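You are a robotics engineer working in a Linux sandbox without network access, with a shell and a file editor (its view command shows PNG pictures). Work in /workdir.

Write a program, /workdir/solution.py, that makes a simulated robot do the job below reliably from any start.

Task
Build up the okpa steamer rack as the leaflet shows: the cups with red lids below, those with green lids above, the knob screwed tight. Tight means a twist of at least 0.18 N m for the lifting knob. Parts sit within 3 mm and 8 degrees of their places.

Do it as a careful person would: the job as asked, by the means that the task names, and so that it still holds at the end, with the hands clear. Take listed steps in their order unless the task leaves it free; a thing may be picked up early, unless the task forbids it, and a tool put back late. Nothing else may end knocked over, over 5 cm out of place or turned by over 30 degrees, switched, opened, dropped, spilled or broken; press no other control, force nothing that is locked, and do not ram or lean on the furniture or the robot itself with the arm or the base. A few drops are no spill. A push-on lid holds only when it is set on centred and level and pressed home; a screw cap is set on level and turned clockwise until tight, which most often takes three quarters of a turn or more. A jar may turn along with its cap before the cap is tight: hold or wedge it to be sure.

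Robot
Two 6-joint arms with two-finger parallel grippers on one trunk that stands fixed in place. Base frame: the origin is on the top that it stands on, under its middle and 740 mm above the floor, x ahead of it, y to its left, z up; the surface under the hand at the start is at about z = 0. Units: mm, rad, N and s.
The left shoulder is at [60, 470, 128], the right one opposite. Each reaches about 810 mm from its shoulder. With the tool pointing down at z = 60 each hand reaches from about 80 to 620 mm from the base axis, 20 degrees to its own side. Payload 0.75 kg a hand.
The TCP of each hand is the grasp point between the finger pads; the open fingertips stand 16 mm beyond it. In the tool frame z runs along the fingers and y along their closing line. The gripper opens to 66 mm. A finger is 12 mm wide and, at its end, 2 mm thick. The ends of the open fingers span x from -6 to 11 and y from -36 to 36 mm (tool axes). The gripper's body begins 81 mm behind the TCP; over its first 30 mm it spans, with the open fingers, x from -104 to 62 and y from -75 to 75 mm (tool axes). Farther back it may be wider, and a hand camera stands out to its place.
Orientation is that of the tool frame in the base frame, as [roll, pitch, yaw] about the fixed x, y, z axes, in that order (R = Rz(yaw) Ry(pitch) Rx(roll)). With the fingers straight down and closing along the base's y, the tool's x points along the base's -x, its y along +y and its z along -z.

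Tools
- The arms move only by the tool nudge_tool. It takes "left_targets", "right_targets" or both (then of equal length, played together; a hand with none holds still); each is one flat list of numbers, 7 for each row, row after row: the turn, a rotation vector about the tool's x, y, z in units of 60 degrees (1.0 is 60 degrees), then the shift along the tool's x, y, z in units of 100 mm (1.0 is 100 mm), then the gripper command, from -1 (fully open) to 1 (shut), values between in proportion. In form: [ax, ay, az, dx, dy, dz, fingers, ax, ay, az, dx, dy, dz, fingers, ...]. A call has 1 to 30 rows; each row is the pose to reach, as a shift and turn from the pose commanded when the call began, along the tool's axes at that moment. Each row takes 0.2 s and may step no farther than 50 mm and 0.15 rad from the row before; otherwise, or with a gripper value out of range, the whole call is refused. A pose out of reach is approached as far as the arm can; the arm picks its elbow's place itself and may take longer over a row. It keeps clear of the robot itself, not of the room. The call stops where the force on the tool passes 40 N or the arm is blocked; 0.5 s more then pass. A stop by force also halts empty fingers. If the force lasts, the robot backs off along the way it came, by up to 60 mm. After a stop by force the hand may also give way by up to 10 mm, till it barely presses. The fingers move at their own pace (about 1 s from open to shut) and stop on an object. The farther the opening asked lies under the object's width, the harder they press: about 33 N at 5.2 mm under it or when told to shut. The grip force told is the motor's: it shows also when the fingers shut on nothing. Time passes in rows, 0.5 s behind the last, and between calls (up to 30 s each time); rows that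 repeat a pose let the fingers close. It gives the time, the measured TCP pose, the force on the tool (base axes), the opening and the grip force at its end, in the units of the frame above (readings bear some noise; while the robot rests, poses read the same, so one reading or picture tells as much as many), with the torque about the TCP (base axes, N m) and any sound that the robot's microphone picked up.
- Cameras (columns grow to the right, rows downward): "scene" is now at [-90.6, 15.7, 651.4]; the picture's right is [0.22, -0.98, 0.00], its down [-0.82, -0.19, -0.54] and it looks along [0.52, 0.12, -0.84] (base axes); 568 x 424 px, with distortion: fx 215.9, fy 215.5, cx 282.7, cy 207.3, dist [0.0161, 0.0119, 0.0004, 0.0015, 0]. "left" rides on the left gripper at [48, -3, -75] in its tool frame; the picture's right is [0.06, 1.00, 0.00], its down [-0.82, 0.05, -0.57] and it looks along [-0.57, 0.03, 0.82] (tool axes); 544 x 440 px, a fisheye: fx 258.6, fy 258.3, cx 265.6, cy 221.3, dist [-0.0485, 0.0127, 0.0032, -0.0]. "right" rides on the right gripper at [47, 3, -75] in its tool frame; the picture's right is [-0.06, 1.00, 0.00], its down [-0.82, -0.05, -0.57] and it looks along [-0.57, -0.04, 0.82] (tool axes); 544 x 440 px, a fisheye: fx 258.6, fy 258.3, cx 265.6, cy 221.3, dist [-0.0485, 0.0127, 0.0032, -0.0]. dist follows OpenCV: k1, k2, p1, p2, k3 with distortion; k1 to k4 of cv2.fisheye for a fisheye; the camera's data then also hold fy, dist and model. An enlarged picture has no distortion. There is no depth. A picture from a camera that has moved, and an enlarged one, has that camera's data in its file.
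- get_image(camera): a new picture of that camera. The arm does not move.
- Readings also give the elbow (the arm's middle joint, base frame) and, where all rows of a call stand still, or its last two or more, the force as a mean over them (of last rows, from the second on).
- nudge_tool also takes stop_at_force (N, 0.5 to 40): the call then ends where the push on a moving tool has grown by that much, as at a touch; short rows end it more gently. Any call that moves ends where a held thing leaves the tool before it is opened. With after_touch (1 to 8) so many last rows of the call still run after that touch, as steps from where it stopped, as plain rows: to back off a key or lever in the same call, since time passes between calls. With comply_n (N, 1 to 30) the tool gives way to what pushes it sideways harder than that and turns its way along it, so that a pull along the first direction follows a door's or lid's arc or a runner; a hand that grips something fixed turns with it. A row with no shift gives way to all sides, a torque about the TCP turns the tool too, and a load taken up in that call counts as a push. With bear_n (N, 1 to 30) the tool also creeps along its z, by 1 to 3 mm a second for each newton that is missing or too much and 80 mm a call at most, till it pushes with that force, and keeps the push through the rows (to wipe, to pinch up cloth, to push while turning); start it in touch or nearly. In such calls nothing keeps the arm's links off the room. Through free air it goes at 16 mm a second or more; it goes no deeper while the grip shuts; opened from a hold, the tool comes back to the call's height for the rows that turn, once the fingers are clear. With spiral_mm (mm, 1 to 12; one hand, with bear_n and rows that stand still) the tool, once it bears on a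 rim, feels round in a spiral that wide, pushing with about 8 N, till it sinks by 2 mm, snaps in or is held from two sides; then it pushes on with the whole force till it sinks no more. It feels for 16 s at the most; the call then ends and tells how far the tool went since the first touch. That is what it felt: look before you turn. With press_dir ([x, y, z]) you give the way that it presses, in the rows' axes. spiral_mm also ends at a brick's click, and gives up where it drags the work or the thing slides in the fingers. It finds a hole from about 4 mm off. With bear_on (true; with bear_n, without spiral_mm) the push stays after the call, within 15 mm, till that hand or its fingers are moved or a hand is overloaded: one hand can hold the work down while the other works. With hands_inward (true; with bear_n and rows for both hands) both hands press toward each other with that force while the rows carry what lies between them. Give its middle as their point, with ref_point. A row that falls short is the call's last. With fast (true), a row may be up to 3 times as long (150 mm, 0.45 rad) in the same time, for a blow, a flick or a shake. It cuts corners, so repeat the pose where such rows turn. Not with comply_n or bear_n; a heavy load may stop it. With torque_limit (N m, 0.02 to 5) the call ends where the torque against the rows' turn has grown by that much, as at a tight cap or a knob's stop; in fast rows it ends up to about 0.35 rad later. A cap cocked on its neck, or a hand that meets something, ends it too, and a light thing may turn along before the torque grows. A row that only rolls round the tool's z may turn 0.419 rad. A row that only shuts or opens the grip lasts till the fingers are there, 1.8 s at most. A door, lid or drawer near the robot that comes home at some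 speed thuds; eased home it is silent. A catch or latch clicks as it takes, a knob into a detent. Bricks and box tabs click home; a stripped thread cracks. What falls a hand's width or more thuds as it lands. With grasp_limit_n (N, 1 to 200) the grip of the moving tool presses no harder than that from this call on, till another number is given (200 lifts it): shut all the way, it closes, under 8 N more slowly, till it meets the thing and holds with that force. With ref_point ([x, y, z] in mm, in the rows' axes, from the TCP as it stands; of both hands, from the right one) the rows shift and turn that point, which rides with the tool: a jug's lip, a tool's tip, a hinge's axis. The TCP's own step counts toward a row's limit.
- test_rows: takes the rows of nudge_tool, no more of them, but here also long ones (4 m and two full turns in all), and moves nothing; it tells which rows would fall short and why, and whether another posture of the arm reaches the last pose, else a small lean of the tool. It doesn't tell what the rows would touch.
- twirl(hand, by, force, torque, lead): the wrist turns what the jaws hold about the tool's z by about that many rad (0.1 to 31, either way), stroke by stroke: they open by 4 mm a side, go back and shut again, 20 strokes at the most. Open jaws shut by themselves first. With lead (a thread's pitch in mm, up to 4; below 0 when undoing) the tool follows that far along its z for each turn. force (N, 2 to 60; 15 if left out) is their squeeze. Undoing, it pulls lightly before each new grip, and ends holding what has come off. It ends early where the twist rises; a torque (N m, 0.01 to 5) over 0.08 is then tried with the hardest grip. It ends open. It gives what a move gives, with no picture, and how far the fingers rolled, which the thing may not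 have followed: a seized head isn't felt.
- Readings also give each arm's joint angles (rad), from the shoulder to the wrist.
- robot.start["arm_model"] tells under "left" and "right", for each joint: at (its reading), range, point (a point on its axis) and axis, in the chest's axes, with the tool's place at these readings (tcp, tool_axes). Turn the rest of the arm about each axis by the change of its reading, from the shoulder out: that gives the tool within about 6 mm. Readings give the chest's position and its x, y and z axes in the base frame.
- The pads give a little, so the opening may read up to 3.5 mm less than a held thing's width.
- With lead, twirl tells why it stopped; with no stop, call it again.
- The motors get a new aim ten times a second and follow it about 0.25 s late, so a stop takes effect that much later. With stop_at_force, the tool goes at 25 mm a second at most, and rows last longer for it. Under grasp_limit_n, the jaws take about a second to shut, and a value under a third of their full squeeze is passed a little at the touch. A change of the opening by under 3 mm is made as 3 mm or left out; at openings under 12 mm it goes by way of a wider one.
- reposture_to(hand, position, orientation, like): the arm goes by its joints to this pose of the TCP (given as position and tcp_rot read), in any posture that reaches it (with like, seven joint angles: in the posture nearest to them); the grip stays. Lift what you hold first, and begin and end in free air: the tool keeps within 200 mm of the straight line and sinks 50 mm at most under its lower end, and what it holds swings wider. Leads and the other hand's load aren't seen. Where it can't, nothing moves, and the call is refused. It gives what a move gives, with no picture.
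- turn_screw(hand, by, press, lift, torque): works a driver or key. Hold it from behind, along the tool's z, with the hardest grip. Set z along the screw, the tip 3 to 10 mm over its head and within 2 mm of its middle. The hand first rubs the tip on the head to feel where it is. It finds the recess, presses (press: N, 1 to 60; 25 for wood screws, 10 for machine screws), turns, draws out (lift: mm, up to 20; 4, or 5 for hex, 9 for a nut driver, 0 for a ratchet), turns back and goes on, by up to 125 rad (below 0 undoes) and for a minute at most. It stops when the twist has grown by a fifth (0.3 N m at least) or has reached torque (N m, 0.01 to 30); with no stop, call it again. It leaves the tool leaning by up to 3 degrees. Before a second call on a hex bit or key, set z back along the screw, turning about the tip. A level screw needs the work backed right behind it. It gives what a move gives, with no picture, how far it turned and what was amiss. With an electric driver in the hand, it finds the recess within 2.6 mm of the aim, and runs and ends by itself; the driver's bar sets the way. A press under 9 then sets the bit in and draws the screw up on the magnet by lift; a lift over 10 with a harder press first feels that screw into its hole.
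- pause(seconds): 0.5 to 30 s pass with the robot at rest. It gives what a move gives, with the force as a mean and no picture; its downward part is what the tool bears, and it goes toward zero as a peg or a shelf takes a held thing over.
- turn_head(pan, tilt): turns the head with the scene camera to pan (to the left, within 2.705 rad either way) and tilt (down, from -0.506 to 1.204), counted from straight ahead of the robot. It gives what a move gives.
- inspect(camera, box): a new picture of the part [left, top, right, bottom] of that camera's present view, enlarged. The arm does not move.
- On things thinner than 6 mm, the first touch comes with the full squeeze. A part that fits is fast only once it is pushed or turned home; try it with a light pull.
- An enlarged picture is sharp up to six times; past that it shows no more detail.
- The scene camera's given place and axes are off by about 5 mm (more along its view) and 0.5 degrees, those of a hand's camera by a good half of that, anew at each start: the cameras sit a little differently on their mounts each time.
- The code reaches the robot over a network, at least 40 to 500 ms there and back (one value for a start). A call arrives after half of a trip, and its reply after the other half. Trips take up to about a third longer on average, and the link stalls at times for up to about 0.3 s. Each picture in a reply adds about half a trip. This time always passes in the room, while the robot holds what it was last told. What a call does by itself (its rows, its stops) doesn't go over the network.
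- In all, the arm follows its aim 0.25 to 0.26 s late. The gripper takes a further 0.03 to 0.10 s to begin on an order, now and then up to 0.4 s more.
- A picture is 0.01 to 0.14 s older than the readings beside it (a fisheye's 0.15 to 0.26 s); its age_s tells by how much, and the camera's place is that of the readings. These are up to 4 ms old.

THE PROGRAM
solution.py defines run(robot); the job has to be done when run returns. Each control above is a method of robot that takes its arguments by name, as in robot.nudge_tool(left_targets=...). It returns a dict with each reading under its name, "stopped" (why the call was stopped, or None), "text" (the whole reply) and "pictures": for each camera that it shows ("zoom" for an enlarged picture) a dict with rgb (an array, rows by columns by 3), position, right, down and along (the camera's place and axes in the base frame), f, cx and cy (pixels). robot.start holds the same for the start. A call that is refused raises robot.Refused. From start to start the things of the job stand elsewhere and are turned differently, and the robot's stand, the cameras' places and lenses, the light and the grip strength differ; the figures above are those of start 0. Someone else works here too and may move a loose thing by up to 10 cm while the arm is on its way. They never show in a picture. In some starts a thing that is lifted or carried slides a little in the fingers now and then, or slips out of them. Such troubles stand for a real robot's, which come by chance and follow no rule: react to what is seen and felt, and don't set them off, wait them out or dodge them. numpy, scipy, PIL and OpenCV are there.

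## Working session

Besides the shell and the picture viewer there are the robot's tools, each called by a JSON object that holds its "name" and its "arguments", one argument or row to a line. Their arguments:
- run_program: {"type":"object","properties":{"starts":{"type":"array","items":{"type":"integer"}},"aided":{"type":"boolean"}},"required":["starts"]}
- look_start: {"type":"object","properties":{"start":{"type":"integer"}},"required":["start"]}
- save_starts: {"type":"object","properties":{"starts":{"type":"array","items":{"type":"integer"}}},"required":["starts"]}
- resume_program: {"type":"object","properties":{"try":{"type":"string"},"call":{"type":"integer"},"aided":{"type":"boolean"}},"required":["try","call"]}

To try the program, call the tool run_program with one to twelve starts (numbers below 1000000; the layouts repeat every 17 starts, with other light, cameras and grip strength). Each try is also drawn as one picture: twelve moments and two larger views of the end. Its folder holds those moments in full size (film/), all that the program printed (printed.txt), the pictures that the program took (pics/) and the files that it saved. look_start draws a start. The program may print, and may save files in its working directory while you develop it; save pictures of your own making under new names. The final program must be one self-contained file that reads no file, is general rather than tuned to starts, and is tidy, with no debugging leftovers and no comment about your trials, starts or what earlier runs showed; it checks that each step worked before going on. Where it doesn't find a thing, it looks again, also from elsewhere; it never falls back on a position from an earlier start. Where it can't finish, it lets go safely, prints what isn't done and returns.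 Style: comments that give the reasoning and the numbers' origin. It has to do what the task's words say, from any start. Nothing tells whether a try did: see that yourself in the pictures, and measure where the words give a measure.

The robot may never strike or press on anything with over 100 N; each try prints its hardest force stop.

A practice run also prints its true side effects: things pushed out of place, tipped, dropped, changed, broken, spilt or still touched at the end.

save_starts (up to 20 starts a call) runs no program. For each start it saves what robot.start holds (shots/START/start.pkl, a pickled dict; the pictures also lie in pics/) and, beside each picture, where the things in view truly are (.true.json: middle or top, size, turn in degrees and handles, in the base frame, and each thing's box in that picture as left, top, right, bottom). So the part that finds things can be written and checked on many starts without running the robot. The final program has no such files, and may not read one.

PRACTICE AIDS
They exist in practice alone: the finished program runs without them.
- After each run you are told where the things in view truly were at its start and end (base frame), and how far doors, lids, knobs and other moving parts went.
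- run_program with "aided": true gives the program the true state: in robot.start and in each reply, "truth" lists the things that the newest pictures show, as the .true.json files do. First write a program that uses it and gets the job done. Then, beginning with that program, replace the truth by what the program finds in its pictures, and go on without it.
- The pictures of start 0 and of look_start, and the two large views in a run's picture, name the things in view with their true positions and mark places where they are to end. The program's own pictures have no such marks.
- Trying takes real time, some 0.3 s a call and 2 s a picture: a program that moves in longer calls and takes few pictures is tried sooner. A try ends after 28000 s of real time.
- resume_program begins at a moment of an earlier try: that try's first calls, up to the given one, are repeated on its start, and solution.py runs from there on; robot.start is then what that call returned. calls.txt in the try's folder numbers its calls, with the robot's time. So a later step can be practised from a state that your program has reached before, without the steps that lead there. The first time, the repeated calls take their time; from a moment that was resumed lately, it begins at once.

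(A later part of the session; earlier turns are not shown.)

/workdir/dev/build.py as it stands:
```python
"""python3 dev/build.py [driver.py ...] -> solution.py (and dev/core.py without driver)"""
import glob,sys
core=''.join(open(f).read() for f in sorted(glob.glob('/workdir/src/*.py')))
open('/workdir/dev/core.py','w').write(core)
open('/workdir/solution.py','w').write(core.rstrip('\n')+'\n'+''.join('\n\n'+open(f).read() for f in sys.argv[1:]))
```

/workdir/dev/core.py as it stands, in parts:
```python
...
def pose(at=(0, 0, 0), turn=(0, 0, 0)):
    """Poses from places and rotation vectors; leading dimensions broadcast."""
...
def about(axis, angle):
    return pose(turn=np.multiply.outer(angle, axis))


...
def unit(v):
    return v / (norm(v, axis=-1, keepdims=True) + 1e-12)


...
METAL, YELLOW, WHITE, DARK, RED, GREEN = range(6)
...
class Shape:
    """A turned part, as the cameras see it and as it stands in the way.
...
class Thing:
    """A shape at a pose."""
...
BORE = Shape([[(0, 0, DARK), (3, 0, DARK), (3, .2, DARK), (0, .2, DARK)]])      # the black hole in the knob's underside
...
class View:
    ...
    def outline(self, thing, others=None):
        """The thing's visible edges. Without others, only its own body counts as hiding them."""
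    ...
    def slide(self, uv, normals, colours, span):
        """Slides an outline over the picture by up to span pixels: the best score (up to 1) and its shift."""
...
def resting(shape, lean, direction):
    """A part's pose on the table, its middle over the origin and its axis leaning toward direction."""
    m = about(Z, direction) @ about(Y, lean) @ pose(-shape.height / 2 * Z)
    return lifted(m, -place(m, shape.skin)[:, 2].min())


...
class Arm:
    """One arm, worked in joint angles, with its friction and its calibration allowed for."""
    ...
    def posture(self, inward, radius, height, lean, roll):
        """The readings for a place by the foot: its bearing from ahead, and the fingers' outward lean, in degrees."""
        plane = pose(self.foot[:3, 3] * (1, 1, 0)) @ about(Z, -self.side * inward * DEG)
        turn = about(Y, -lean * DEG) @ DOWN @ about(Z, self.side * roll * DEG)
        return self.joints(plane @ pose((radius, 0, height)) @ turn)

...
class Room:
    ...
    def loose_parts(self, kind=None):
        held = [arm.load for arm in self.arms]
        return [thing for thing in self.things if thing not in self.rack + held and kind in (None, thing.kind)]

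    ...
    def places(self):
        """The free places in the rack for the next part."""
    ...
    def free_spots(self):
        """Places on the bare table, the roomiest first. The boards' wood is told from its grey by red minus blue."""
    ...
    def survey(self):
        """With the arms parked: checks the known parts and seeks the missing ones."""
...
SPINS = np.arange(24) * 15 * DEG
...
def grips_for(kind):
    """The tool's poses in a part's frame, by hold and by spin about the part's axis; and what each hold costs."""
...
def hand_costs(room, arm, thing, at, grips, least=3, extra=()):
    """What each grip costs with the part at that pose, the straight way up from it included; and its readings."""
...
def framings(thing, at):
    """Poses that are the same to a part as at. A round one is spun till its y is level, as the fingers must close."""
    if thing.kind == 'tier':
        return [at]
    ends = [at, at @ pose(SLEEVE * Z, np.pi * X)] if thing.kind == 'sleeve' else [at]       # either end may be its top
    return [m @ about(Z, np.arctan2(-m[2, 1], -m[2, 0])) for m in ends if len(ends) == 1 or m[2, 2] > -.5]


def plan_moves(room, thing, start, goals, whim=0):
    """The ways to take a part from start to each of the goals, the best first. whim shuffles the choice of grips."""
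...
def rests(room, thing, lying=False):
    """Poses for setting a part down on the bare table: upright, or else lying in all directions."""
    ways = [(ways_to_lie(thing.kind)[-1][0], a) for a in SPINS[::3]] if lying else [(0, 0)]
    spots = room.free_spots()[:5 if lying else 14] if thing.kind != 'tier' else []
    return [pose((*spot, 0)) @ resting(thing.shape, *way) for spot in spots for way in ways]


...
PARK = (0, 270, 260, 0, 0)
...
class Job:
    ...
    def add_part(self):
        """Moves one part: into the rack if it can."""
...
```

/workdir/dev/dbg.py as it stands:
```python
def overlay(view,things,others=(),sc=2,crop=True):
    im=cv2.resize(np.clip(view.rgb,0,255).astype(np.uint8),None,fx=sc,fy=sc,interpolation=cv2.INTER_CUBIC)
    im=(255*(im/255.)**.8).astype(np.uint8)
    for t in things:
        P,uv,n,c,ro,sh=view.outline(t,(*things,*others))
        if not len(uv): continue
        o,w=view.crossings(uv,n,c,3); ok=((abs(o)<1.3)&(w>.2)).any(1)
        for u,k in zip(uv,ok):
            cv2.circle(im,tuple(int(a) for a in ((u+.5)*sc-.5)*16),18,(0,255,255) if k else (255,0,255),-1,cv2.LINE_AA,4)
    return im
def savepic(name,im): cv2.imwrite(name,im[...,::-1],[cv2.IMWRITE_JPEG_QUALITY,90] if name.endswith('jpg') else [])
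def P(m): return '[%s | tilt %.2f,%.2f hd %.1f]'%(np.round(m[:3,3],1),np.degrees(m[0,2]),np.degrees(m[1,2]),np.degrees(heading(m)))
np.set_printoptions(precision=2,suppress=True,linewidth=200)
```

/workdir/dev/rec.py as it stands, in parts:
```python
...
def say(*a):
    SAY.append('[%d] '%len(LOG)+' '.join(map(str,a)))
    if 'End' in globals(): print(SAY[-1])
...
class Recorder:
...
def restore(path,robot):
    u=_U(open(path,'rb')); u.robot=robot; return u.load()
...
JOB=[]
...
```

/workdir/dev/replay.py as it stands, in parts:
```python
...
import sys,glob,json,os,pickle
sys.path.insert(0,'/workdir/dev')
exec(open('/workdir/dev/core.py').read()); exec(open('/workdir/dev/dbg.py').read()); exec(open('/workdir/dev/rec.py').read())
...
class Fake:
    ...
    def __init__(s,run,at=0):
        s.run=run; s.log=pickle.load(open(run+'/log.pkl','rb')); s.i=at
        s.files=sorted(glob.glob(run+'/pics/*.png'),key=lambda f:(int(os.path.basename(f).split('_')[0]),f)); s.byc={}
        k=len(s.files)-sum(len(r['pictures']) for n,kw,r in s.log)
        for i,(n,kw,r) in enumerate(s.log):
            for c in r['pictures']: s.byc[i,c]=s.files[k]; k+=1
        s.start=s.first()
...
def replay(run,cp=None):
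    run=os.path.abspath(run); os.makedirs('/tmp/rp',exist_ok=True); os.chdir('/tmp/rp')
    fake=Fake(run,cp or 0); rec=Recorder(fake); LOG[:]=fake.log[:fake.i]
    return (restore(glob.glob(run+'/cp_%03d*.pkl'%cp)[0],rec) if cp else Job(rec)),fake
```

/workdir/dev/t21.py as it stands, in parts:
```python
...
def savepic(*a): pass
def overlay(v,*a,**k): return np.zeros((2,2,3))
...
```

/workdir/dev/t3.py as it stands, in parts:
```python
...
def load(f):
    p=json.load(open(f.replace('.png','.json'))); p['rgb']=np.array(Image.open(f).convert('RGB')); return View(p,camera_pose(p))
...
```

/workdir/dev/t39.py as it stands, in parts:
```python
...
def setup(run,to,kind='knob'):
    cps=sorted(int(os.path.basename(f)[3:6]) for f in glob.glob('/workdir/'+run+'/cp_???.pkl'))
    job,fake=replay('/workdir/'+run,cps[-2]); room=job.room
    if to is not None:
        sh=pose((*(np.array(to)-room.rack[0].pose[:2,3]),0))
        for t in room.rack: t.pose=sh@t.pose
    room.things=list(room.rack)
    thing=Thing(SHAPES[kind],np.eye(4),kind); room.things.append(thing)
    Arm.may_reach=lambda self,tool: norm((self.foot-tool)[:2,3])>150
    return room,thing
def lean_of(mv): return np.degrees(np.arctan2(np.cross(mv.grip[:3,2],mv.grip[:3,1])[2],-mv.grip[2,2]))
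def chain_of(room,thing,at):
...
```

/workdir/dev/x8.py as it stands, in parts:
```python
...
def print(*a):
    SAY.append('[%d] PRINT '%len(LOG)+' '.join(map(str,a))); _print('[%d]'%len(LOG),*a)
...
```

{"name": "run_program", "arguments": {
  "starts": [102,104],
  "aided": true
}}

```text
start 102: the program ran to its end; ended at 1048 s after 609 calls; force stops 0; side effects: none; picture: runs/026_start102/film.png
truly, at the start (base frame, mm): steamer stand middle [339.0, 150.0, 80.0], turned 90.0 degrees; steamer tier middle [407.0, 474.0, 24.0], turned 85.0 degrees; red okpa cup middle [113.0, 291.0, 26.0], turned -158.0 degrees; red okpa cup middle [261.0, -224.0, 35.0], turned 100.0 degrees; red okpa cup middle [233.0, 519.0, 35.0], turned -72.0 degrees; red okpa cup middle [328.0, -68.0, 35.0], turned 79.0 degrees; steamer tier middle [425.0, -278.0, 24.0], turned -102.0 degrees; green okpa cup middle [238.0, -303.0, 35.0], turned 90.0 degrees; green okpa cup middle [204.0, 430.0, 35.0], turned 5.0 degrees; green okpa cup middle [111.0, -66.0, 26.0], turned 134.0 degrees; green okpa cup middle [472.0, 312.0, 35.0], turned 75.0 degrees; spacer sleeve middle [473.0, 154.0, 20.0], turned 31.0 degrees; lifting knob middle [484.0, 76.0, 14.0], turned 10.0 degrees; right cup board middle [360.0, -200.0, 5.0], turned -90.0 degrees; steamer leaflet middle [640.0, 100.0, 133.0], turned -90.0 degrees; left cup board middle [360.0, 400.0, 5.0], turned -90.0 degrees
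truly, at the end (base frame, mm): steamer stand middle [342.0, 148.0, 80.0], turned 90.0 degrees; steamer tier middle [342.0, 148.0, 60.0], turned -1.0 degrees; red okpa cup middle [301.0, 190.0, 44.0], turned 163.0 degrees; red okpa cup middle [383.0, 105.0, 44.0], turned 22.0 degrees; red okpa cup middle [301.0, 107.0, 44.0], turned 135.0 degrees; steamer tier middle [342.0, 148.0, 130.0], turned -1.0 degrees; green okpa cup middle [300.0, 107.0, 114.0], turned 40.0 degrees; green okpa cup middle [301.0, 191.0, 114.0], turned -25.0 degrees; green okpa cup middle [384.0, 107.0, 114.0], turned 166.0 degrees; green okpa cup middle [385.0, 189.0, 114.0], turned 41.0 degrees; lifting knob middle [342.0, 148.0, 159.0], turned -17.0 degrees; left cup board middle [360.0, 400.0, 5.0], turned -90.0 degrees; yellow t-shirt middle [300.0, 694.0, 35.0], its own corners (two of the hem, then the upper outer ends) [[295.0, 613.0, 2.0], [277.0, 689.0, 1.0], [398.0, 711.0, 1.0], [227.0, 633.0, 3.0]], the middle of its top edge [352.0, 786.0, 2.0], 17% lying open; right cup board middle [360.0, -200.0, 5.0], turned -90.0 degrees
[609] The rack is built and its knob is tight.
[609] real 2062 cpu 138

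start 104: the program ran to its end; ended at 701 s after 621 calls; force stops 0; side effects: steam knob is still touched; picture: runs/026_start104/film.png
truly, at the start (base frame, mm): steamer stand middle [293.0, 74.0, 80.0], turned 3.0 degrees; steamer tier middle [466.0, 395.0, 24.0], turned -84.0 degrees; red okpa cup middle [250.0, 460.0, 35.0], turned 62.0 degrees; red okpa cup middle [228.0, -261.0, 35.0], turned 130.0 degrees; red okpa cup middle [162.0, 233.0, 26.0], turned 119.0 degrees; red okpa cup middle [481.0, 48.0, 26.0], turned -66.0 degrees; steamer tier middle [432.0, -328.0, 24.0], turned 26.0 degrees; green okpa cup middle [227.0, -349.0, 35.0], turned 90.0 degrees; green okpa cup middle [118.0, 328.0, 26.0], turned -85.0 degrees; green okpa cup middle [205.0, -130.0, 35.0], turned 128.0 degrees; green okpa cup middle [501.0, -56.0, 26.0], turned -90.0 degrees; spacer sleeve middle [468.0, 153.0, 20.0], turned 5.0 degrees; lifting knob middle [423.0, -86.0, 14.0], turned -46.0 degrees; yellow t-shirt middle [300.0, 644.0, 35.0], its own corners (two of the hem, then the upper outer ends) [[295.0, 563.0, 2.0], [277.0, 639.0, 1.0], [398.0, 660.0, 1.0], [227.0, 583.0, 3.0]], the middle of its top edge [353.0, 736.0, 2.0], 17% lying open; right cup board middle [350.0, -247.0, 5.0], turned -90.0 degrees; left cup board middle [351.0, 341.0, 5.0], turned -88.0 degrees
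truly, at the end (base frame, mm): steamer stand middle [293.0, 74.0, 80.0], turned 3.0 degrees; steamer tier middle [293.0, 74.0, 60.0], turned -177.0 degrees; red okpa cup middle [338.0, 35.0, 44.0], turned 11.0 degrees; red okpa cup middle [253.0, 30.0, 44.0], turned 176.0 degrees; red okpa cup middle [249.0, 114.0, 44.0], turned 124.0 degrees; red okpa cup middle [332.0, 117.0, 44.0], turned -104.0 degrees; steamer tier middle [293.0, 74.0, 130.0], turned 93.0 degrees; green okpa cup middle [332.0, 119.0, 114.0], turned 113.0 degrees; green okpa cup middle [250.0, 115.0, 114.0], turned -81.0 degrees; green okpa cup middle [337.0, 36.0, 114.0], turned 78.0 degrees; green okpa cup middle [255.0, 31.0, 114.0], turned -67.0 degrees; lifting knob middle [327.0, -471.0, 259.0], turned -147.0 degrees; yellow t-shirt middle [300.0, 644.0, 35.0], its own corners (two of the hem, then the upper outer ends) [[295.0, 563.0, 2.0], [277.0, 639.0, 1.0], [398.0, 660.0, 1.0], [227.0, 583.0, 3.0]], the middle of its top edge [353.0, 736.0, 2.0], 17% lying open; left cup board middle [351.0, 341.0, 5.0], turned -88.0 degrees; right cup board middle [350.0, -247.0, 5.0], turned -90.0 degrees
[532] Looking again: the knob is the other way up.
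[544] Looking again: there is no place to set the knob down.
[555] Looking again: there is no place to set the knob down.
[566] Looking again: there is no place to set the knob down.
[577] Looking again: there is no place to set the knob down.
[588] Looking again: there is no place to set the knob down.
[599] Looking again: there is no place to set the knob down.
[610] Looking again: there is no place to set the knob down.
[621] Looking again: there is no place to set the knob down.
[621] The right hand could not be cleared: there is no place to set the knob down.
[621] Not done: knob, tightening the knob.
[621] real 1391 cpu 148
```

```bash
cd /workdir && python3 dev/build.py && grep -n "TAKE knob" -A 16 runs/026_start104/say.txt | cut -c1-260; grep -n "TAKE knob" -A 14 runs/026_start102/say.txt | cut -c1-260; ls runs/026_start104 | grep -E "cp_|look_5" | tr '\n' ' '
```

```text
159:[518] TAKE knob right cost 4.3 at [[414.9 -86.3   3.9] | tilt -0.33,-0.22 hd -145.6] lean 45 t 586 real 1207 cpu 124
160-[524] look r drift [-0.6 -0.2  1.5] [-0.  0. -0.] | knob 0.87 by [ 2.8 -0.6 -3.7] [ 0.1 -0.   0. ]
161-[527] look r drift [-0.2 -2.1  1.1] [-0.1 -0.1  0. ] | knob 0.91 by [ 0.1  0.  -0.2] [0.1 0.1 0. ]
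162-[532] PRINT Looking again: the knob is the other way up.
163-[544] SEEN missing [] sightings [7, 7] s(289,73,79) k(324,-468,256 t134)
164-[544] PRINT Looking again: there is no place to set the knob down.
165-[555] SEEN missing [] sightings [7, 7] s(289,73,79) k(323,-468,256 t134)
166-[555] PRINT Looking again: there is no place to set the knob down.
167-[566] SEEN missing [] sightings [7, 7] s(289,73,79) k(322,-468,256 t134)
168-[566] PRINT Looking again: there is no place to set the knob down.
169-[577] SEEN missing [] sightings [7, 7] s(289,73,79) k(322,-468,257 t134)
170-[577] PRINT Looking again: there is no place to set the knob down.
171-[588] SEEN missing [] sightings [7, 7] s(289,73,79) k(321,-469,258 t134)
172-[588] PRINT Looking again: there is no place to set the knob down.
173-[599] SEEN missing [] sightings [7, 7] s(289,73,79) k(321,-469,258 t134)
174-[599] PRINT Looking again: there is no place to set the knob down.
175-[610] SEEN missing [] sightings [7, 7] s(289,73,79) k(321,-469,258 t135)
159:[522] TAKE knob right cost 10.9 at [[484.   65.1   3.8] | tilt -0.10,0.03 hd 165.8] lean 45 t 840 real 1535 cpu 124
160-[526] look r drift [ 0.7 -1.8  1.1] [-0.1 -0.  -0. ] | knob 0.96 by [ 0.5  0.2 -1. ] [-0. -0. -0.]
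161-[529] look r drift [ 0.6 -2.5  1.1] [-0.  -0.1 -0. ] | knob 0.90 by [-0.   0.  -0.1] [-0.1  0.2 -0. ]
162-[534] look r drift [ 1.4 -2.5  1.2] [-0. -0. -0.] | load 0.99 by [-1.2 -1.4 -3.1] [ 0.1  0.2 -0.1]
163-[534] width 34.1
164-[538] look r drift [ 1.8 -1.1 -0.7] [ 0.1 -0.3 -0.3] | stand 0.96 by [-0.3 -0.4  0.3] [-0.1 -0.  -0.1] hd -0.5 askew -0.2 true 0 0 0 | load 0.98 by [ 0.3 -0.1  2.4] [ 0.  -0.   0.1]
165-[540] dip 7 -> 10.4 [[ -0.2  -0.8 168.1] | tilt -0.46,-0.85 hd 165.1] [0.0, -3.2, 1.4]
166-[542] look r drift [ 1.  -0.6 -1.2] [ 0.3 -0.4 -0. ] | stand 0.96 by [ 0.2  0.4 -0.3] [0.2 0.1 0. ] hd -0.5 askew -0.2 true 0 0 0 | load 0.95 by [0.3 0.6 0.3] [-0.  -0.3 -0.2]
167-[543] trim 1 [1.1 0.2] [-0.2  0.3 -0.2] -> [ 0.3 -0.6] [-0.4  0.6  0.2]
168-[545] look r drift [ 1.8 -0.8 -1.6] [ 0.3 -0.3 -0.1] | stand 0.95 by [-0.1 -0.   0.1] [-0. -0.  0.] hd -0.4 askew -0.2 true 0 0 0 | load 0.97 by [ 0.3 -0.6  0.4] [ 0.  -0.2 -0. ]
169-[546] dip 8 -> 10.0 [[  0.5   0.8 156.1] | tilt -0.55,-0.47 hd 164.8] [-4.2, -8.2, -2.2]
170-[547] dip 8 -> 3.4 [[  0.5   1.  152.7] | tilt -0.42,-0.21 hd 164.8] [-3.6, -8.9, 1.5]
171-[552] look r drift [ 2.2 -1.3 -1.3] [ 0.3 -0.2 -0. ] | stand 0.96 by [-0.1  0.   0.2] [ 0.  0. -0.] hd -0.4 askew -0.1 true 0 0 0 | knob 0.79 by [-0.  -0.1 -0.1] [-0.1 -0.   0.1]
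172-[552] ACCEPT? knob 0.79 [[-0.  -0.1 -0.3] | tilt -0.06,0.14 hd 165.1]
173-[557] look l drift [ 0.5 -0.1 -1.3] [ 0.1 -0.2  0. ] | stand 0.94 by [-0.1 -0.   0.1] [-0.  0.  0.] hd -0.4 askew -0.1 true 0 0 0 | knob 0.90 [[  0.1   0.1 149.9] | tilt -0.01,-0.00 hd 165.1]
cp_000o.pkl cp_094.pkl cp_132.pkl cp_161.pkl cp_190.pkl cp_221.pkl cp_249.pkl cp_294.pkl cp_362.pkl cp_398.pkl cp_432.pkl cp_460.pkl cp_489.pkl cp_518.pkl cp_532o.pkl cp_544.pkl cp_544o.pkl cp_555.pkl cp_555o.pkl cp_566.pkl cp_566o.pkl cp_577.pkl cp_577o.pkl cp_588.pkl cp_588o.pkl cp_599.pkl cp_599o.pkl cp_610.pkl cp_610o.pkl cp_621.pkl look_504.jpg look_508.jpg look_511.jpg look_514.jpg look_518.jpg look_524.jpg look_527.jpg 
```

```bash
cd /workdir && cat > dev/t40.py <<'EOF'
"""bore scores in all knob looks of logged runs"""
from replay import *
import replay as R
rows=[]; crops=[]
def probe(views,thing,others):
    if thing.kind!='knob': return False
    held=any(a.load is thing for a in JOB[-1].room.arms)
    tr=[x for x in CUR[0].log[min(CUR[0].i,len(CUR[0].log))-1][2].get('truth') or [] if 'knob' in x['name']]
    for vi,view in enumerate(views):
        for name,end in (('top',thing.pose@pose(28*Z)),('bot',thing.pose@about(X,np.pi))):
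            _,uv,n,c,_,shown=view.outline(Thing(BORE,end),others)
            sight=unit(view.pose[:3,3]-end[:3,3])@end[:3,2]
            if sight<.3 or not len(uv) or shown<.5: continue
            sc=view.slide(uv,n,c,5)[0]
            big=view.outline(Thing(BIG,end),others).shown
            px=norm(uv-uv.mean(0),axis=1).max()
            rows.append((CUR[1],CUR[0].i,'held' if held else 'free','hand' if view.model else 'zoom',name,round(sight,2),round(shown,2),round(big,2),round(px,1),round(float(sc),2),tr[0]['tilt'] if tr else None))
            u=uv.mean(0).astype(int); r=int(px*7)+4
            im=cv2.getRectSubPix(np.clip(view.rgb,0,255).astype(np.uint8),(2*r,2*r),(float(u[0]),float(u[1])))
            im=(255*(cv2.resize(im,(110,110))/255.)**.6).astype(np.uint8)
            cv2.putText(im,'%s%s %.2f'%('H' if held else 'f',name[0],sc),(1,10),0,.38,(255,255,0)); cv2.putText(im,'b%.2f s%.2f'%(big,sight),(1,106),0,.35,(0,255,255))
            crops.append(im)
    return _turn(views,thing,others)
BIG=Shape([[(0,0,DARK),(10,0,DARK),(10,.2,DARK),(0,.2,DARK)]])
_turn=R.turn_over; R.turn_over=probe; R.VERBOSE=0; R.say=lambda *a:None; R.savepic=lambda *a:None
CUR=[None,None]
for run in sys.argv[2:]:
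    run='/workdir/'+run
    takes=[int(l[1:l.index(']')]) for l in open(run+'/say.txt') if 'TAKE knob' in l]
    cps=sorted({int(os.path.basename(f)[3:6]) for f in glob.glob(run+'/cp_???.pkl')})
    for tk in takes:
        cp=max([c for c in cps if c<=tk] or [None])
        if cp is None or tk-cp>12: continue
        try:
            os.makedirs('/tmp/rp',exist_ok=True); os.chdir('/tmp/rp')
            fake=Fake(run,cp); rec=Recorder(fake); job=restore(run+'/cp_%03d.pkl'%cp,rec); JOB.append(job); CUR[:]=fake,run[-12:]
            job.add_part()
        except (End,Trouble,AttributeError) as e: print(run[-12:],cp,type(e).__name__,e)
pickle.dump((rows,crops),open(sys.argv[1],'wb'))
EOF
cd dev; (python3 t40.py /tmp/bore1.pkl $(cd ..; ls -d runs/026_* runs/024_*) > /tmp/c1.txt 2>&1 &  python3 t40.py /tmp/bore2.pkl $(cd ..; ls -d runs/023_* runs/022_*) > /tmp/c2.txt 2>&1; wait); tail -n 12 /tmp/c1.txt /tmp/c2.txt
python3 - <<'EOF'
import pickle,numpy as np,cv2
rows=[];crops=[]
for f in ('/tmp/bore1.pkl','/tmp/bore2.pkl'):
    a,b=pickle.load(open(f,'rb')); rows+=a; crops+=b
print(len(rows))
o=sorted(range(len(rows)),key=lambda i:-rows[i][9])
for i in o[:24]: print(rows[i])
ims=[crops[i] for i in o[:48]]
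cv2.imwrite('/tmp/a.png',np.vstack([np.hstack(ims[k:k+12]) for k in range(0,48,12)])[...,::-1])
EOF
```

```text
==> /tmp/c1.txt <==
026_start104 518 Trouble the knob is the other way up

==> /tmp/c2.txt <==
/022_start52 483 AttributeError 'Room' object has no attribute 'setbacks'
/022_start52 505 AttributeError 'Room' object has no attribute 'setbacks'
/022_start53 603 AttributeError 'Room' object has no attribute 'gone'
/022_start53 620 AttributeError 'Room' object has no attribute 'setbacks'
/022_start53 644 AttributeError 'Room' object has no attribute 'setbacks'
/022_start53 668 AttributeError 'Room' object has no attribute 'setbacks'
/022_start54 463 AttributeError 'Room' object has no attribute 'setbacks'
/022_start55 484 AttributeError 'Room' object has no attribute 'setbacks'
/022_start56 477 AttributeError 'Room' object has no attribute 'setbacks'
/022_start68 707 AttributeError 'Room' object has no attribute 'gone'
/022_start81 570 AttributeError 'Room' object has no attribute 'setbacks'
/023_start59 518 End log has nudge_tool at 544, asked get_image
103
('/023_start58', 535, 'free', 'hand', 'top', np.float64(0.81), 1.0, 1.0, np.float64(7.6), 0.32, 0)
('/024_start65', 479, 'free', 'hand', 'top', np.float64(0.84), 1.0, 1.0, np.float64(5.5), 0.28, 0)
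('/023_start57', 501, 'held', 'hand', 'top', np.float64(0.43), 1.0, 1.0, np.float64(8.9), 0.28, 1)
('/024_start65', 482, 'free', 'hand', 'top', np.float64(0.63), 1.0, 1.0, np.float64(7.7), 0.27, 0)
('026_start102', 526, 'free', 'hand', 'top', np.float64(0.73), 1.0, 1.0, np.float64(5.7), 0.27, 0)
('/023_start57', 489, 'free', 'zoom', 'top', np.float64(0.73), 1.0, 1.0, np.float64(5.5), 0.27, 0)
('/023_start59', 524, 'free', 'hand', 'top', np.float64(0.75), 1.0, 1.0, np.float64(6.1), 0.26, 0)
('/023_start57', 492, 'free', 'hand', 'top', np.float64(0.66), 1.0, 1.0, np.float64(7.9), 0.25, 0)
('026_start104', 527, 'free', 'hand', 'top', np.float64(0.43), 1.0, 1.0, np.float64(7.4), 0.24, 0)
('/024_start65', 518, 'free', 'zoom', 'top', np.float64(0.79), 1.0, 1.0, np.float64(6.1), 0.23, 0)
('/024_start80', 531, 'free', 'hand', 'top', np.float64(0.63), 1.0, 1.0, np.float64(7.2), 0.23, 0)
('/023_start58', 499, 'free', 'hand', 'top', np.float64(0.91), 1.0, 1.0, np.float64(5.4), 0.23, 0)
('/023_start58', 522, 'held', 'hand', 'top', np.float64(0.68), 1.0, 1.0, np.float64(9.6), 0.23, 2)
('/024_start65', 479, 'free', 'zoom', 'top', np.float64(0.75), 1.0, 1.0, np.float64(5.2), 0.22, 0)
('/024_start65', 487, 'held', 'hand', 'top', np.float64(0.4), 1.0, 1.0, np.float64(8.8), 0.22, 0)
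('/023_start58', 502, 'free', 'hand', 'top', np.float64(0.81), 1.0, 1.0, np.float64(7.4), 0.22, 0)
('/023_start61', 547, 'held', 'zoom', 'top', np.float64(0.76), 0.54, 0.5, np.float64(6.1), 0.22, 0)
('/024_start67', 560, 'held', 'zoom', 'top', np.float64(0.72), 0.58, 0.54, np.float64(6.2), 0.21, 0)
('/023_start57', 489, 'free', 'hand', 'top', np.float64(0.85), 1.0, 1.0, np.float64(5.5), 0.21, 0)
('/023_start58', 507, 'held', 'hand', 'top', np.float64(0.67), 1.0, 1.0, np.float64(8.9), 0.21, 0)
('/023_start61', 538, 'free', 'hand', 'top', np.float64(0.48), 1.0, 1.0, np.float64(8.2), 0.21, 0)
('/024_start67', 569, 'held', 'zoom', 'top', np.float64(0.73), 0.62, 0.53, np.float64(6.6), 0.2, 1)
('/024_start98', 538, 'free', 'hand', 'top', np.float64(0.75), 1.0, 1.0, np.float64(6.7), 0.2, 0)
('/023_start60', 482, 'free', 'hand', 'top', np.float64(0.75), 1.0, 1.0, np.float64(6.6), 0.2, 0)
```

View /tmp/a.png

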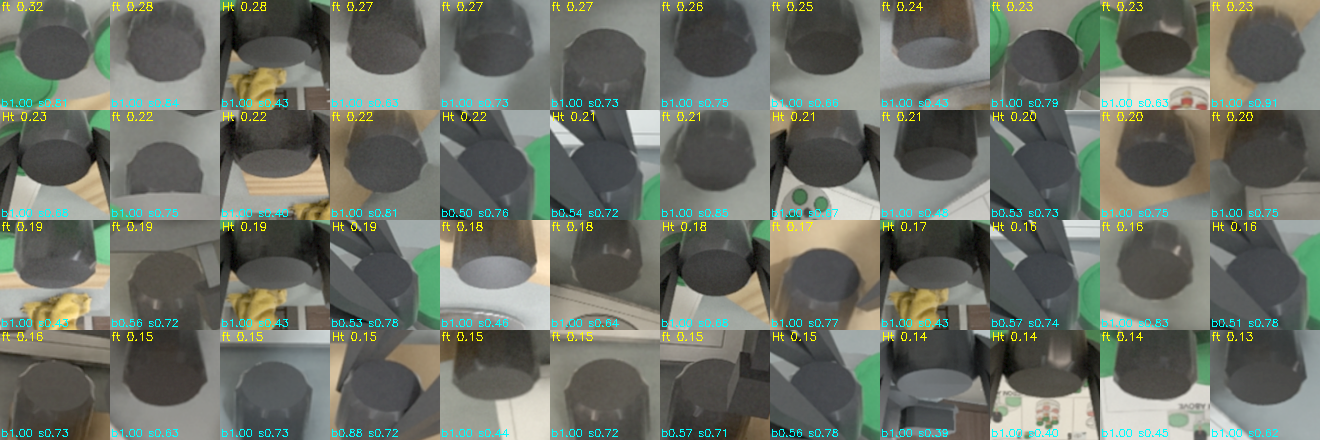

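```bash
cd /workdir/dev && sed -i 's/if sight<.3 or not len(uv) or shown<.5: continue/if not len(uv) or shown<.5: continue/; s/px=norm(uv-uv.mean(0),axis=1).max()/px=max(norm(uv-uv.mean(0),axis=1).max(),3); name+="" if (c==DARK).all() else "*"/; s/job=restore(run+.\/cp_%03d.pkl.%cp,rec);/&job.room.__dict__.setdefault("setbacks",0); job.room.__dict__.setdefault("gone",[]);/' t40.py && (python3 t40.py /tmp/bore1.pkl $(cd ..; ls -d runs/026_* runs/024_*) > /tmp/c1.txt 2>&1 &  python3 t40.py /tmp/bore2.pkl $(cd ..; ls -d runs/023_* runs/022_*) > /tmp/c2.txt 2>&1; wait); tail -n 12 /tmp/c1.txt /tmp/c2.txt
python3 - <<'EOF'
import pickle,numpy as np,cv2
rows=[];crops=[]
for f in ('/tmp/bore1.pkl','/tmp/bore2.pkl'):
    a,b=pickle.load(open(f,'rb')); rows+=a; crops+=b
print(len(rows))
o=sorted(range(len(rows)),key=lambda i:-rows[i][9])
for i in o[:24]: print(*rows[i])
ims=[crops[i] for i in o[:24]]
cv2.imwrite('/tmp/a.png',np.vstack([np.hstack(ims[k:k+12]) for k in range(0,24,12)])[...,::-1])
EOF
```

```text
==> /tmp/c1.txt <==
026_start104 518 Trouble the knob is the other way up

==> /tmp/c2.txt <==
/022_start52 483 AttributeError 'Thing' object has no attribute 'carrier'
/022_start52 505 AttributeError 'Thing' object has no attribute 'carrier'
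/022_start53 603 AttributeError 'Thing' object has no attribute 'carrier'
/022_start53 620 AttributeError 'Thing' object has no attribute 'carrier'
/022_start53 644 AttributeError 'Thing' object has no attribute 'carrier'
/022_start53 668 AttributeError 'Thing' object has no attribute 'carrier'
/022_start54 463 AttributeError 'Thing' object has no attribute 'carrier'
/022_start55 484 AttributeError 'Thing' object has no attribute 'carrier'
/022_start56 477 AttributeError 'Thing' object has no attribute 'carrier'
/022_start68 707 AttributeError 'Thing' object has no attribute 'carrier'
/022_start81 570 AttributeError 'Thing' object has no attribute 'carrier'
/023_start59 518 End log has nudge_tool at 544, asked get_image
141
026_start104 532 held hand top 0.12 1.0 1.0 8.2 0.92 1
/024_start69 470 held hand top* 0.14 1.0 1.0 9.0 0.69 0
/024_start69 478 held hand top* 0.18 1.0 1.0 8.7 0.59 1
/023_start60 493 held hand top* 0.13 1.0 1.0 8.5 0.41 0
/024_start98 554 held hand top* 0.17 1.0 1.0 8.8 0.39 2
/024_start98 546 held hand top* 0.16 1.0 1.0 8.8 0.37 0
026_start102 538 held hand top* 0.16 1.0 1.0 7.9 0.34 1
/024_start98 558 held hand top* 0.17 1.0 1.0 8.8 0.33 2
/023_start59 540 held hand top* 0.11 1.0 1.0 8.3 0.33 1
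/023_start61 561 held hand top* 0.16 1.0 1.0 8.3 0.33 1
/024_start67 556 held hand top* 0.15 1.0 1.0 8.7 0.32 0
/023_start58 535 free hand top 0.81 1.0 1.0 7.6 0.32 0
/024_start69 474 held hand top* 0.18 1.0 1.0 8.4 0.31 2
/024_start67 569 held hand top* 0.14 1.0 1.0 8.8 0.3 1
/024_start77 502 held hand top* 0.19 1.0 1.0 8.8 0.3 1
/024_start77 520 held hand top* 0.19 1.0 1.0 8.8 0.29 1
/024_start98 550 held hand top* 0.16 1.0 1.0 8.7 0.29 0
026_start102 542 held hand top* 0.16 1.0 1.0 7.7 0.29 1
/023_start59 532 held hand top* 0.1 1.0 1.0 8.4 0.29 0
/023_start59 536 held hand top* 0.11 1.0 1.0 8.4 0.29 0
/024_start65 479 free hand top 0.84 1.0 1.0 5.5 0.28 0
/023_start57 501 held hand top* 0.43 1.0 1.0 8.9 0.28 1
/024_start65 482 free hand top 0.63 1.0 1.0 7.7 0.27 0
/024_start77 510 held hand top* 0.19 1.0 1.0 8.8 0.27 1
```

View /tmp/a.png

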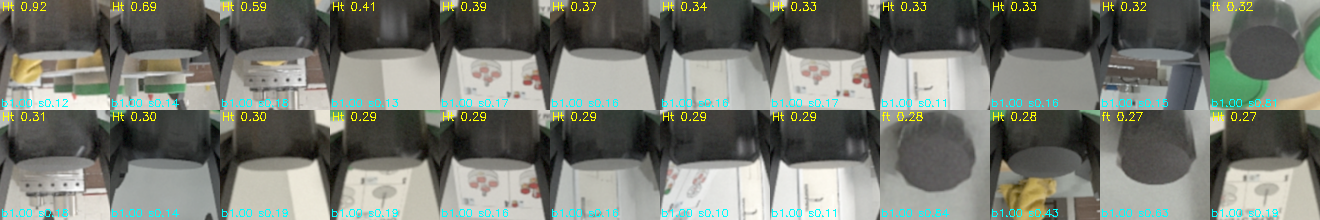

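```bash
cd /workdir && grep -E "TAKE knob|NOW|PRINT|SEEN" runs/023_start85/say.txt | cut -c1-220; ls runs/023_start85 | grep cp_ | tr '\n' ' '; python3 - <<'EOF'
import pickle
for f in ('/tmp/bore1.pkl','/tmp/bore2.pkl'):
    for r in pickle.load(open(f,'rb'))[0]:
        if 'bot' in r[4] or '85' in r[0]: print(*r)
EOF
for r in 022_start52 022_start53 022_start68; do echo $r; grep -E "TAKE knob|NOW|PRINT" runs/$r/say.txt | cut -c1-200; done
```

```text
[92] SEEN missing [] sightings [7, 7] t(394,480,23) t(418,-270,22) s(329,156,78) r(254,-217,33) r(320,-61,33) r(103,296,22) r(221,524,33) g(103,-60,25) g(193,435,33) g(231,-296,34) g(461,319,34) k(471,82,17) s(458,160,24
[92] TAKE knob left cost 10.9 at [[471.2  82.5   3.2] | tilt -0.32,-0.04 hd -172.1] lean 50 t 78 real 218 cpu 46
[114] NOW knob [[152.7 118.   15.6] | tilt -57.29,-0.86 hd -178.9] 1.0
[114] TAKE knob left cost 12.2 at [[152.7 118.   15.6] | tilt -57.29,-0.86 hd 0.9] lean -130 t 148 real 265 cpu 48
[137] NOW knob [[149.3  26.1  26.9] | tilt -0.02,0.00 hd -165.0] 0.88164127
[161] NOW red cup [[103.3 140.8  18.6] | tilt 38.23,-40.14 hd -112.4] 0.9908487
[186] NOW red cup [[291.2   9.9  50.3] | tilt 0.98,0.30 hd -30.0] 0.96385545
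[381] SEEN missing ['red cup', 'knob'] sightings [7, 7] t(394,480,23) t(418,-270,22) s(329,156,78) r(254,-217,33) r(103,296,22) r(221,525,33) g(103,-60,25) g(193,435,33) g(231,-296,34) g(461,319,34) s(458,160,24)
[519] PRINT Looking again: no red cup is to be seen.
[726] SEEN missing ['red cup'] sightings [7, 7] t(418,-270,22) s(329,156,78) g(103,-60,25) g(193,435,33) g(231,-296,33) g(461,319,34) s(458,160,24) k(148,26,16 t179)
[1019] TAKE knob right cost 9.3 at [[148.4  26.3  30.3] | tilt 0.14,0.24 hd -121.2] lean -130 t 1218 real 2570 cpu 437
[1042] TAKE knob right cost 8.2 at [[ 126.4 -139.2   15.1] | tilt -57.30,0.20 hd -0.2] lean 55 t 1249 real 2635 cpu 440
[1139] PRINT The rack is built and its knob is tight.
[1139] PRINT real 3142 cpu 456
cp_000o.pkl cp_1019.pkl cp_1042.pkl cp_1083.pkl cp_114s.pkl cp_137s.pkl cp_161s.pkl cp_186o.pkl cp_186s.pkl cp_381.pkl cp_419.pkl cp_450.pkl cp_486.pkl cp_519.pkl cp_519o.pkl cp_726.pkl cp_748.pkl cp_770.pkl cp_807.pkl cp_846.pkl cp_898.pkl cp_930.pkl cp_961.pkl cp_989.pkl 022_start52
[93] TAKE knob right cost 10.7 at [[ 396.5 -164.5    4.4] | tilt -0.01,-0.14 hd -95.3] lean 50 t 137 real 246 cpu 44
[115] NOW knob [[133.   94.   15.3] | tilt 41.06,-39.96 hd 45.6] 0.95768094
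[466] TAKE knob left cost 7.0 at [[153.2  74.9  15. ] | tilt -40.80,40.23 hd 135.4] lean -45 t 601 real 1187 cpu 98
[471] PRINT Looking again: the knob is the other way up.
[484] TAKE knob left cost 9.5 at [[133.5  94.5  14.7] | tilt 40.65,-40.38 hd 135.2] lean 90 t 688 real 1226 cpu 103
[506] TAKE knob left cost 8.5 at [[110.  253.3  16.3] | tilt 40.99,-40.04 hd 135.7] lean 55 t 725 real 1276 cpu 104
[588] PRINT The rack is built and its knob is tight.
[588] PRINT real 1810 cpu 118
022_start53
[92] TAKE knob right cost 10.0 at [[415.4 -85.5   3.6] | tilt -0.39,-0.36 hd -137.4] lean 50 t 128 real 225 cpu 45
[114] NOW knob [[108.8  66.3  15.4] | tilt 40.70,-40.32 hd -134.5] 0.9114948
[603] TAKE knob left cost 8.7 at [[126.6  46.4  21.3] | tilt -41.53,39.47 hd -43.5] lean -45 t 724 real 1488 cpu 204
[608] PRINT Looking again: the knob is the other way up.
[620] TAKE knob left cost 13.4 at [[108.5  66.5  16.6] | tilt 40.37,-40.66 hd -45.2] lean -130 t 848 real 1532 cpu 212
[644] TAKE knob left cost 10.3 at [[128.4 174.8  14.8] | tilt -40.86,-40.17 hd -135.5] lean 90 t 899 real 1616 cpu 217
[668] TAKE knob right cost 9.9 at [[146.  -23.7  16.8] | tilt -40.28,-40.75 hd 45.3] lean -45 t 850 real 1696 cpu 220
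[787] PRINT The rack is built and its knob is tight.
[787] PRINT real 2250 cpu 247
022_start68
[92] TAKE knob left cost 10.9 at [[474.7  79.6   3.5] | tilt -0.22,-0.04 hd -169.8] lean 50 t 79 real 223 cpu 44
[116] NOW knob [[155.6 126.4  16.9] | tilt -57.30,-0.13 hd 0.3] 0.88958687
[116] TAKE knob left cost 14.4 at [[155.6 126.4  16.9] | tilt -57.30,-0.13 hd -179.9] lean -130 t 158 real 270 cpu 47
[139] NOW knob [[148.2  28.5  27.9] | tilt -0.02,0.08 hd -150.0] 0.90282196
[163] NOW red cup [[171.7  59.4  19.8] | tilt 40.12,-38.22 hd -142.1] 0.920109
[188] NOW red cup [[411.   19.4  51.5] | tilt 0.13,-0.13 hd -15.0] 0.97276515
[707] TAKE knob right cost 8.2 at [[ 257.1 -282.4    4.5] | tilt 0.00,0.07 hd 88.2] lean 45 t 937 real 1773 cpu 229
[713] PRINT Looking again: the knob is no longer where it was.
[847] PRINT Looking again: no knob is to be seen.
[979] PRINT Looking again: no knob is to be seen.
[1109] PRINT Looking again: no knob is to be seen.
[1240] PRINT Looking again: no knob is to be seen.
[1372] PRINT Looking again: no knob is to be seen.
[1500] PRINT Looking again: no knob is to be seen.
[1629] PRINT Looking again: no knob is to be seen.
[1761] TAKE knob left cost 13.5 at [[116.4   4.3  32.5] | tilt -0.03,0.00 hd -5.5] lean -130 t 2666 real 5388 cpu 1361
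[1775] PRINT Looking again: the knob is no longer where it was.
[1777] PRINT Not done: knob, tightening the knob.
[1777] PRINT real 5423 cpu 1368
```

```bash
cd /workdir/dev && cat > t41.py <<'EOF'
"""025_104 after the slip: its pictures, on the state of 026_104"""
from t39 import *
import replay as R
job,fake=replay('/workdir/runs/026_start104',518); room=job.room
files=sorted(f for f in glob.glob('/workdir/runs/025_start104/pics/*_zoom.png') if int(os.path.basename(f)[:3])>=542)
class Pics:
    def inspect(s,**k):
        f=files.pop(0); p=json.load(open(f[:-3]+'json')); p['rgb']=cv2.imread(f)[...,::-1].copy(); print(f[-12:],end=' '); return {'pictures':{'zoom':p}}
room.robot=Pics(); room.things=list(room.rack)
for arm in room.arms: arm.q=arm.posture(*PARK)
room.survey(); print()
for t in room.loose_parts()+room.doubtful: print(t.kind,P(t.pose),t.support,t.shown,t in room.doubtful)
Arm.may_reach=lambda self,tool: norm((self.foot-tool)[:2,3])>150
print(np.array(room.free_spots()).round().tolist())
thing=room.loose_parts()[0]; grips,hc=grips_for('knob')
for arm in room.arms:
    c=hand_costs(room,arm,thing,framings(thing,thing.pose)[0],grips)[0]; print(arm.name,c.min(1).round())
print(chain_of(room,thing,thing.pose))
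savepic('/tmp/a.png',overlay(room.plan,room.things,(),1))
EOF
python3 t41.py
```

```text
542_zoom.png 543_zoom.png 544_zoom.png 545_zoom.png 546_zoom.png 547_zoom.png 548_zoom.png 549_zoom.png 550_zoom.png 551_zoom.png 
knob [[443.4   3.1  32.5] | tilt 0.04,0.10 hd 0.0] 0.96820754 0.6056338028169014 False
[[136.0, -34.0], [124.0, 146.0], [461.0, 119.0], [115.0, -80.0], [114.0, 96.0], [117.0, 45.0], [112.0, 202.0], [110.0, -130.0], [109.0, -190.0], [109.0, -241.0], [115.0, 252.0], [481.0, 72.0], [186.0, -44.0], [385.0, -45.0], [156.0, 12.0], [418.0, 145.0], [489.0, -53.0], [134.0, -285.0], [172.0, 157.0], [498.0, 154.0], [238.0, -55.0], [336.0, -56.0], [86.0, -39.0], [435.0, -60.0], [77.0, 166.0]]
left [inf inf inf inf inf inf inf inf inf inf inf inf inf inf inf inf inf inf inf inf inf inf inf inf inf]
right [inf inf inf inf inf inf inf inf inf inf inf inf inf inf inf inf inf inf inf inf inf inf inf  2.  2.]
FAIL 6s
```

```bash
cd /workdir/dev && cat >> t41.py <<'EOF'
mv=plan_moves(room,thing,thing.pose,rests(room,thing,True))
print(len(mv))
for m in mv: print(m.arm.name,'%.0f c%.1f'%(lean_of(m),m.cost),P(m.goals[0]),[round(o.cost,1) for o in plan_moves(room,thing,m.goals[0],room.places())],[round(o.cost,1) for o in plan_moves(room,thing,m.goals[0],rests(room,thing)[:3])][:3])
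arm=room.arms[1]
for s in room.free_spots():
    print(s.round(),[np.array([hand_costs(room,arm,thing,pose((*s,0))@resting(thing.shape,np.pi/2,a),grips[[h]])[0].min() for a in SPINS[::3]]).round() for h in (-2,-1)])
EOF
python3 t41.py | tail -n +6
```

```text
FAIL 5s
5
right -130 c9.9 [[124.9 -89.9  17.5] | tilt -40.51,40.51 hd 135.0] [] []
right -130 c10.4 [[129.  -80.   17.5] | tilt -57.30,0.00 hd 180.0] [] []
right -130 c10.8 [[105.1 -89.9  17.5] | tilt 40.51,40.51 hd 45.0] [] []
right -130 c10.9 [[146.1 -43.6  17.5] | tilt -40.51,40.51 hd 135.0] [] []
right -130 c12.4 [[126.4 -43.6  17.5] | tilt 40.51,40.51 hd 45.0] [] []
[136. -34.] [array([inf,  4., inf,  3., inf, inf, inf, inf]), array([inf,  4., inf,  3., inf, inf, inf, inf])]
[124. 146.] [array([inf, inf, inf, inf, inf, inf, inf, inf]), array([inf, inf, inf, inf, inf, inf, inf, inf])]
[461. 119.] [array([inf, inf, inf, inf, inf, inf, inf, inf]), array([inf, inf, inf, inf, inf, inf, inf, inf])]
[115. -80.] [array([inf,  2., inf,  2.,  3., inf, inf, inf]), array([inf,  3., inf,  2.,  3., inf, inf, inf])]
[114.  96.] [array([inf, inf, inf, inf, inf, inf, inf, inf]), array([inf, inf, inf, inf, inf, inf, inf, inf])]
[117.  45.] [array([inf, inf, inf, inf, inf, inf, inf, inf]), array([inf, inf, inf, inf, inf, inf, inf, inf])]
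[112. 202.] [array([inf, inf, inf, inf, inf, inf, inf, inf]), array([inf, inf, inf, inf, inf, inf, inf, inf])]
[ 110. -130.] [array([ 2.,  2., inf,  2.,  2., inf, inf, inf]), array([ 2.,  3., inf,  2.,  2., inf,  3., inf])]
[ 109. -190.] [array([ 2., inf, inf,  2.,  2.,  3., inf, inf]), array([ 2., inf, inf,  2.,  2.,  2.,  3., inf])]
[ 109. -241.] [array([ 2., inf, inf,  8.,  2., inf, inf,  3.]), array([ 2., inf, inf,  7.,  2.,  2.,  2.,  2.])]
[115. 252.] [array([inf, inf,  6., inf, inf, inf, inf, inf]), array([inf, inf, inf, inf, inf, inf, inf, inf])]
[481.  72.] [array([inf, inf, inf, inf, inf, inf, inf, inf]), array([inf, inf, inf, inf, inf, inf, inf, inf])]
[186. -44.] [array([inf,  3.,  4.,  7., inf, inf, inf, inf]), array([inf,  3.,  4., inf, inf, inf, inf, inf])]
[385. -45.] [array([inf, inf,  2.,  3., inf, inf, inf, inf]), array([inf, inf,  2.,  3., inf, inf, inf, inf])]
[156.  12.] [array([inf, inf, inf, inf, inf, inf, inf, inf]), array([inf, inf, inf, inf, inf, inf, inf, inf])]
[418. 145.] [array([inf, inf, inf, inf, inf, inf, inf, inf]), array([inf, inf, inf, inf, inf, inf, inf, inf])]
[489. -53.] [array([inf, inf, inf, inf, inf, inf, inf, inf]), array([ 4., inf, inf, inf, inf, inf, inf, inf])]
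[ 134. -285.] [array([inf, inf, inf, inf,  3., inf, inf,  3.]), array([inf, inf, inf, inf,  2.,  2.,  2.,  2.])]
[172. 157.] [array([inf, inf, inf, inf, inf, inf, inf, inf]), array([inf, inf, inf, inf, inf, inf, inf, inf])]
[498. 154.] [array([inf, inf, inf, inf, inf, inf, inf, inf]), array([inf, inf, inf, inf, inf, inf, inf, inf])]
[238. -55.] [array([inf,  3.,  3.,  2., inf, inf, inf, inf]), array([ 5.,  4.,  4.,  3., inf, inf, inf, inf])]
[336. -56.] [array([inf, inf,  2.,  2., inf, inf, inf, inf]), array([inf, inf,  3.,  2., inf, inf, inf, inf])]
[ 86. -39.] [array([inf, inf, inf,  2., inf, inf, inf, inf]), array([inf, inf, inf,  2., inf, inf, inf, inf])]
[435. -60.] [array([inf, inf,  2., inf, inf, inf, inf, inf]), array([inf, inf,  2., inf, inf, inf, inf, inf])]
[ 77. 166.] [array([inf, inf, inf, inf, inf, inf, inf, inf]), array([inf, inf, inf, inf, inf, inf, inf, inf])]
```

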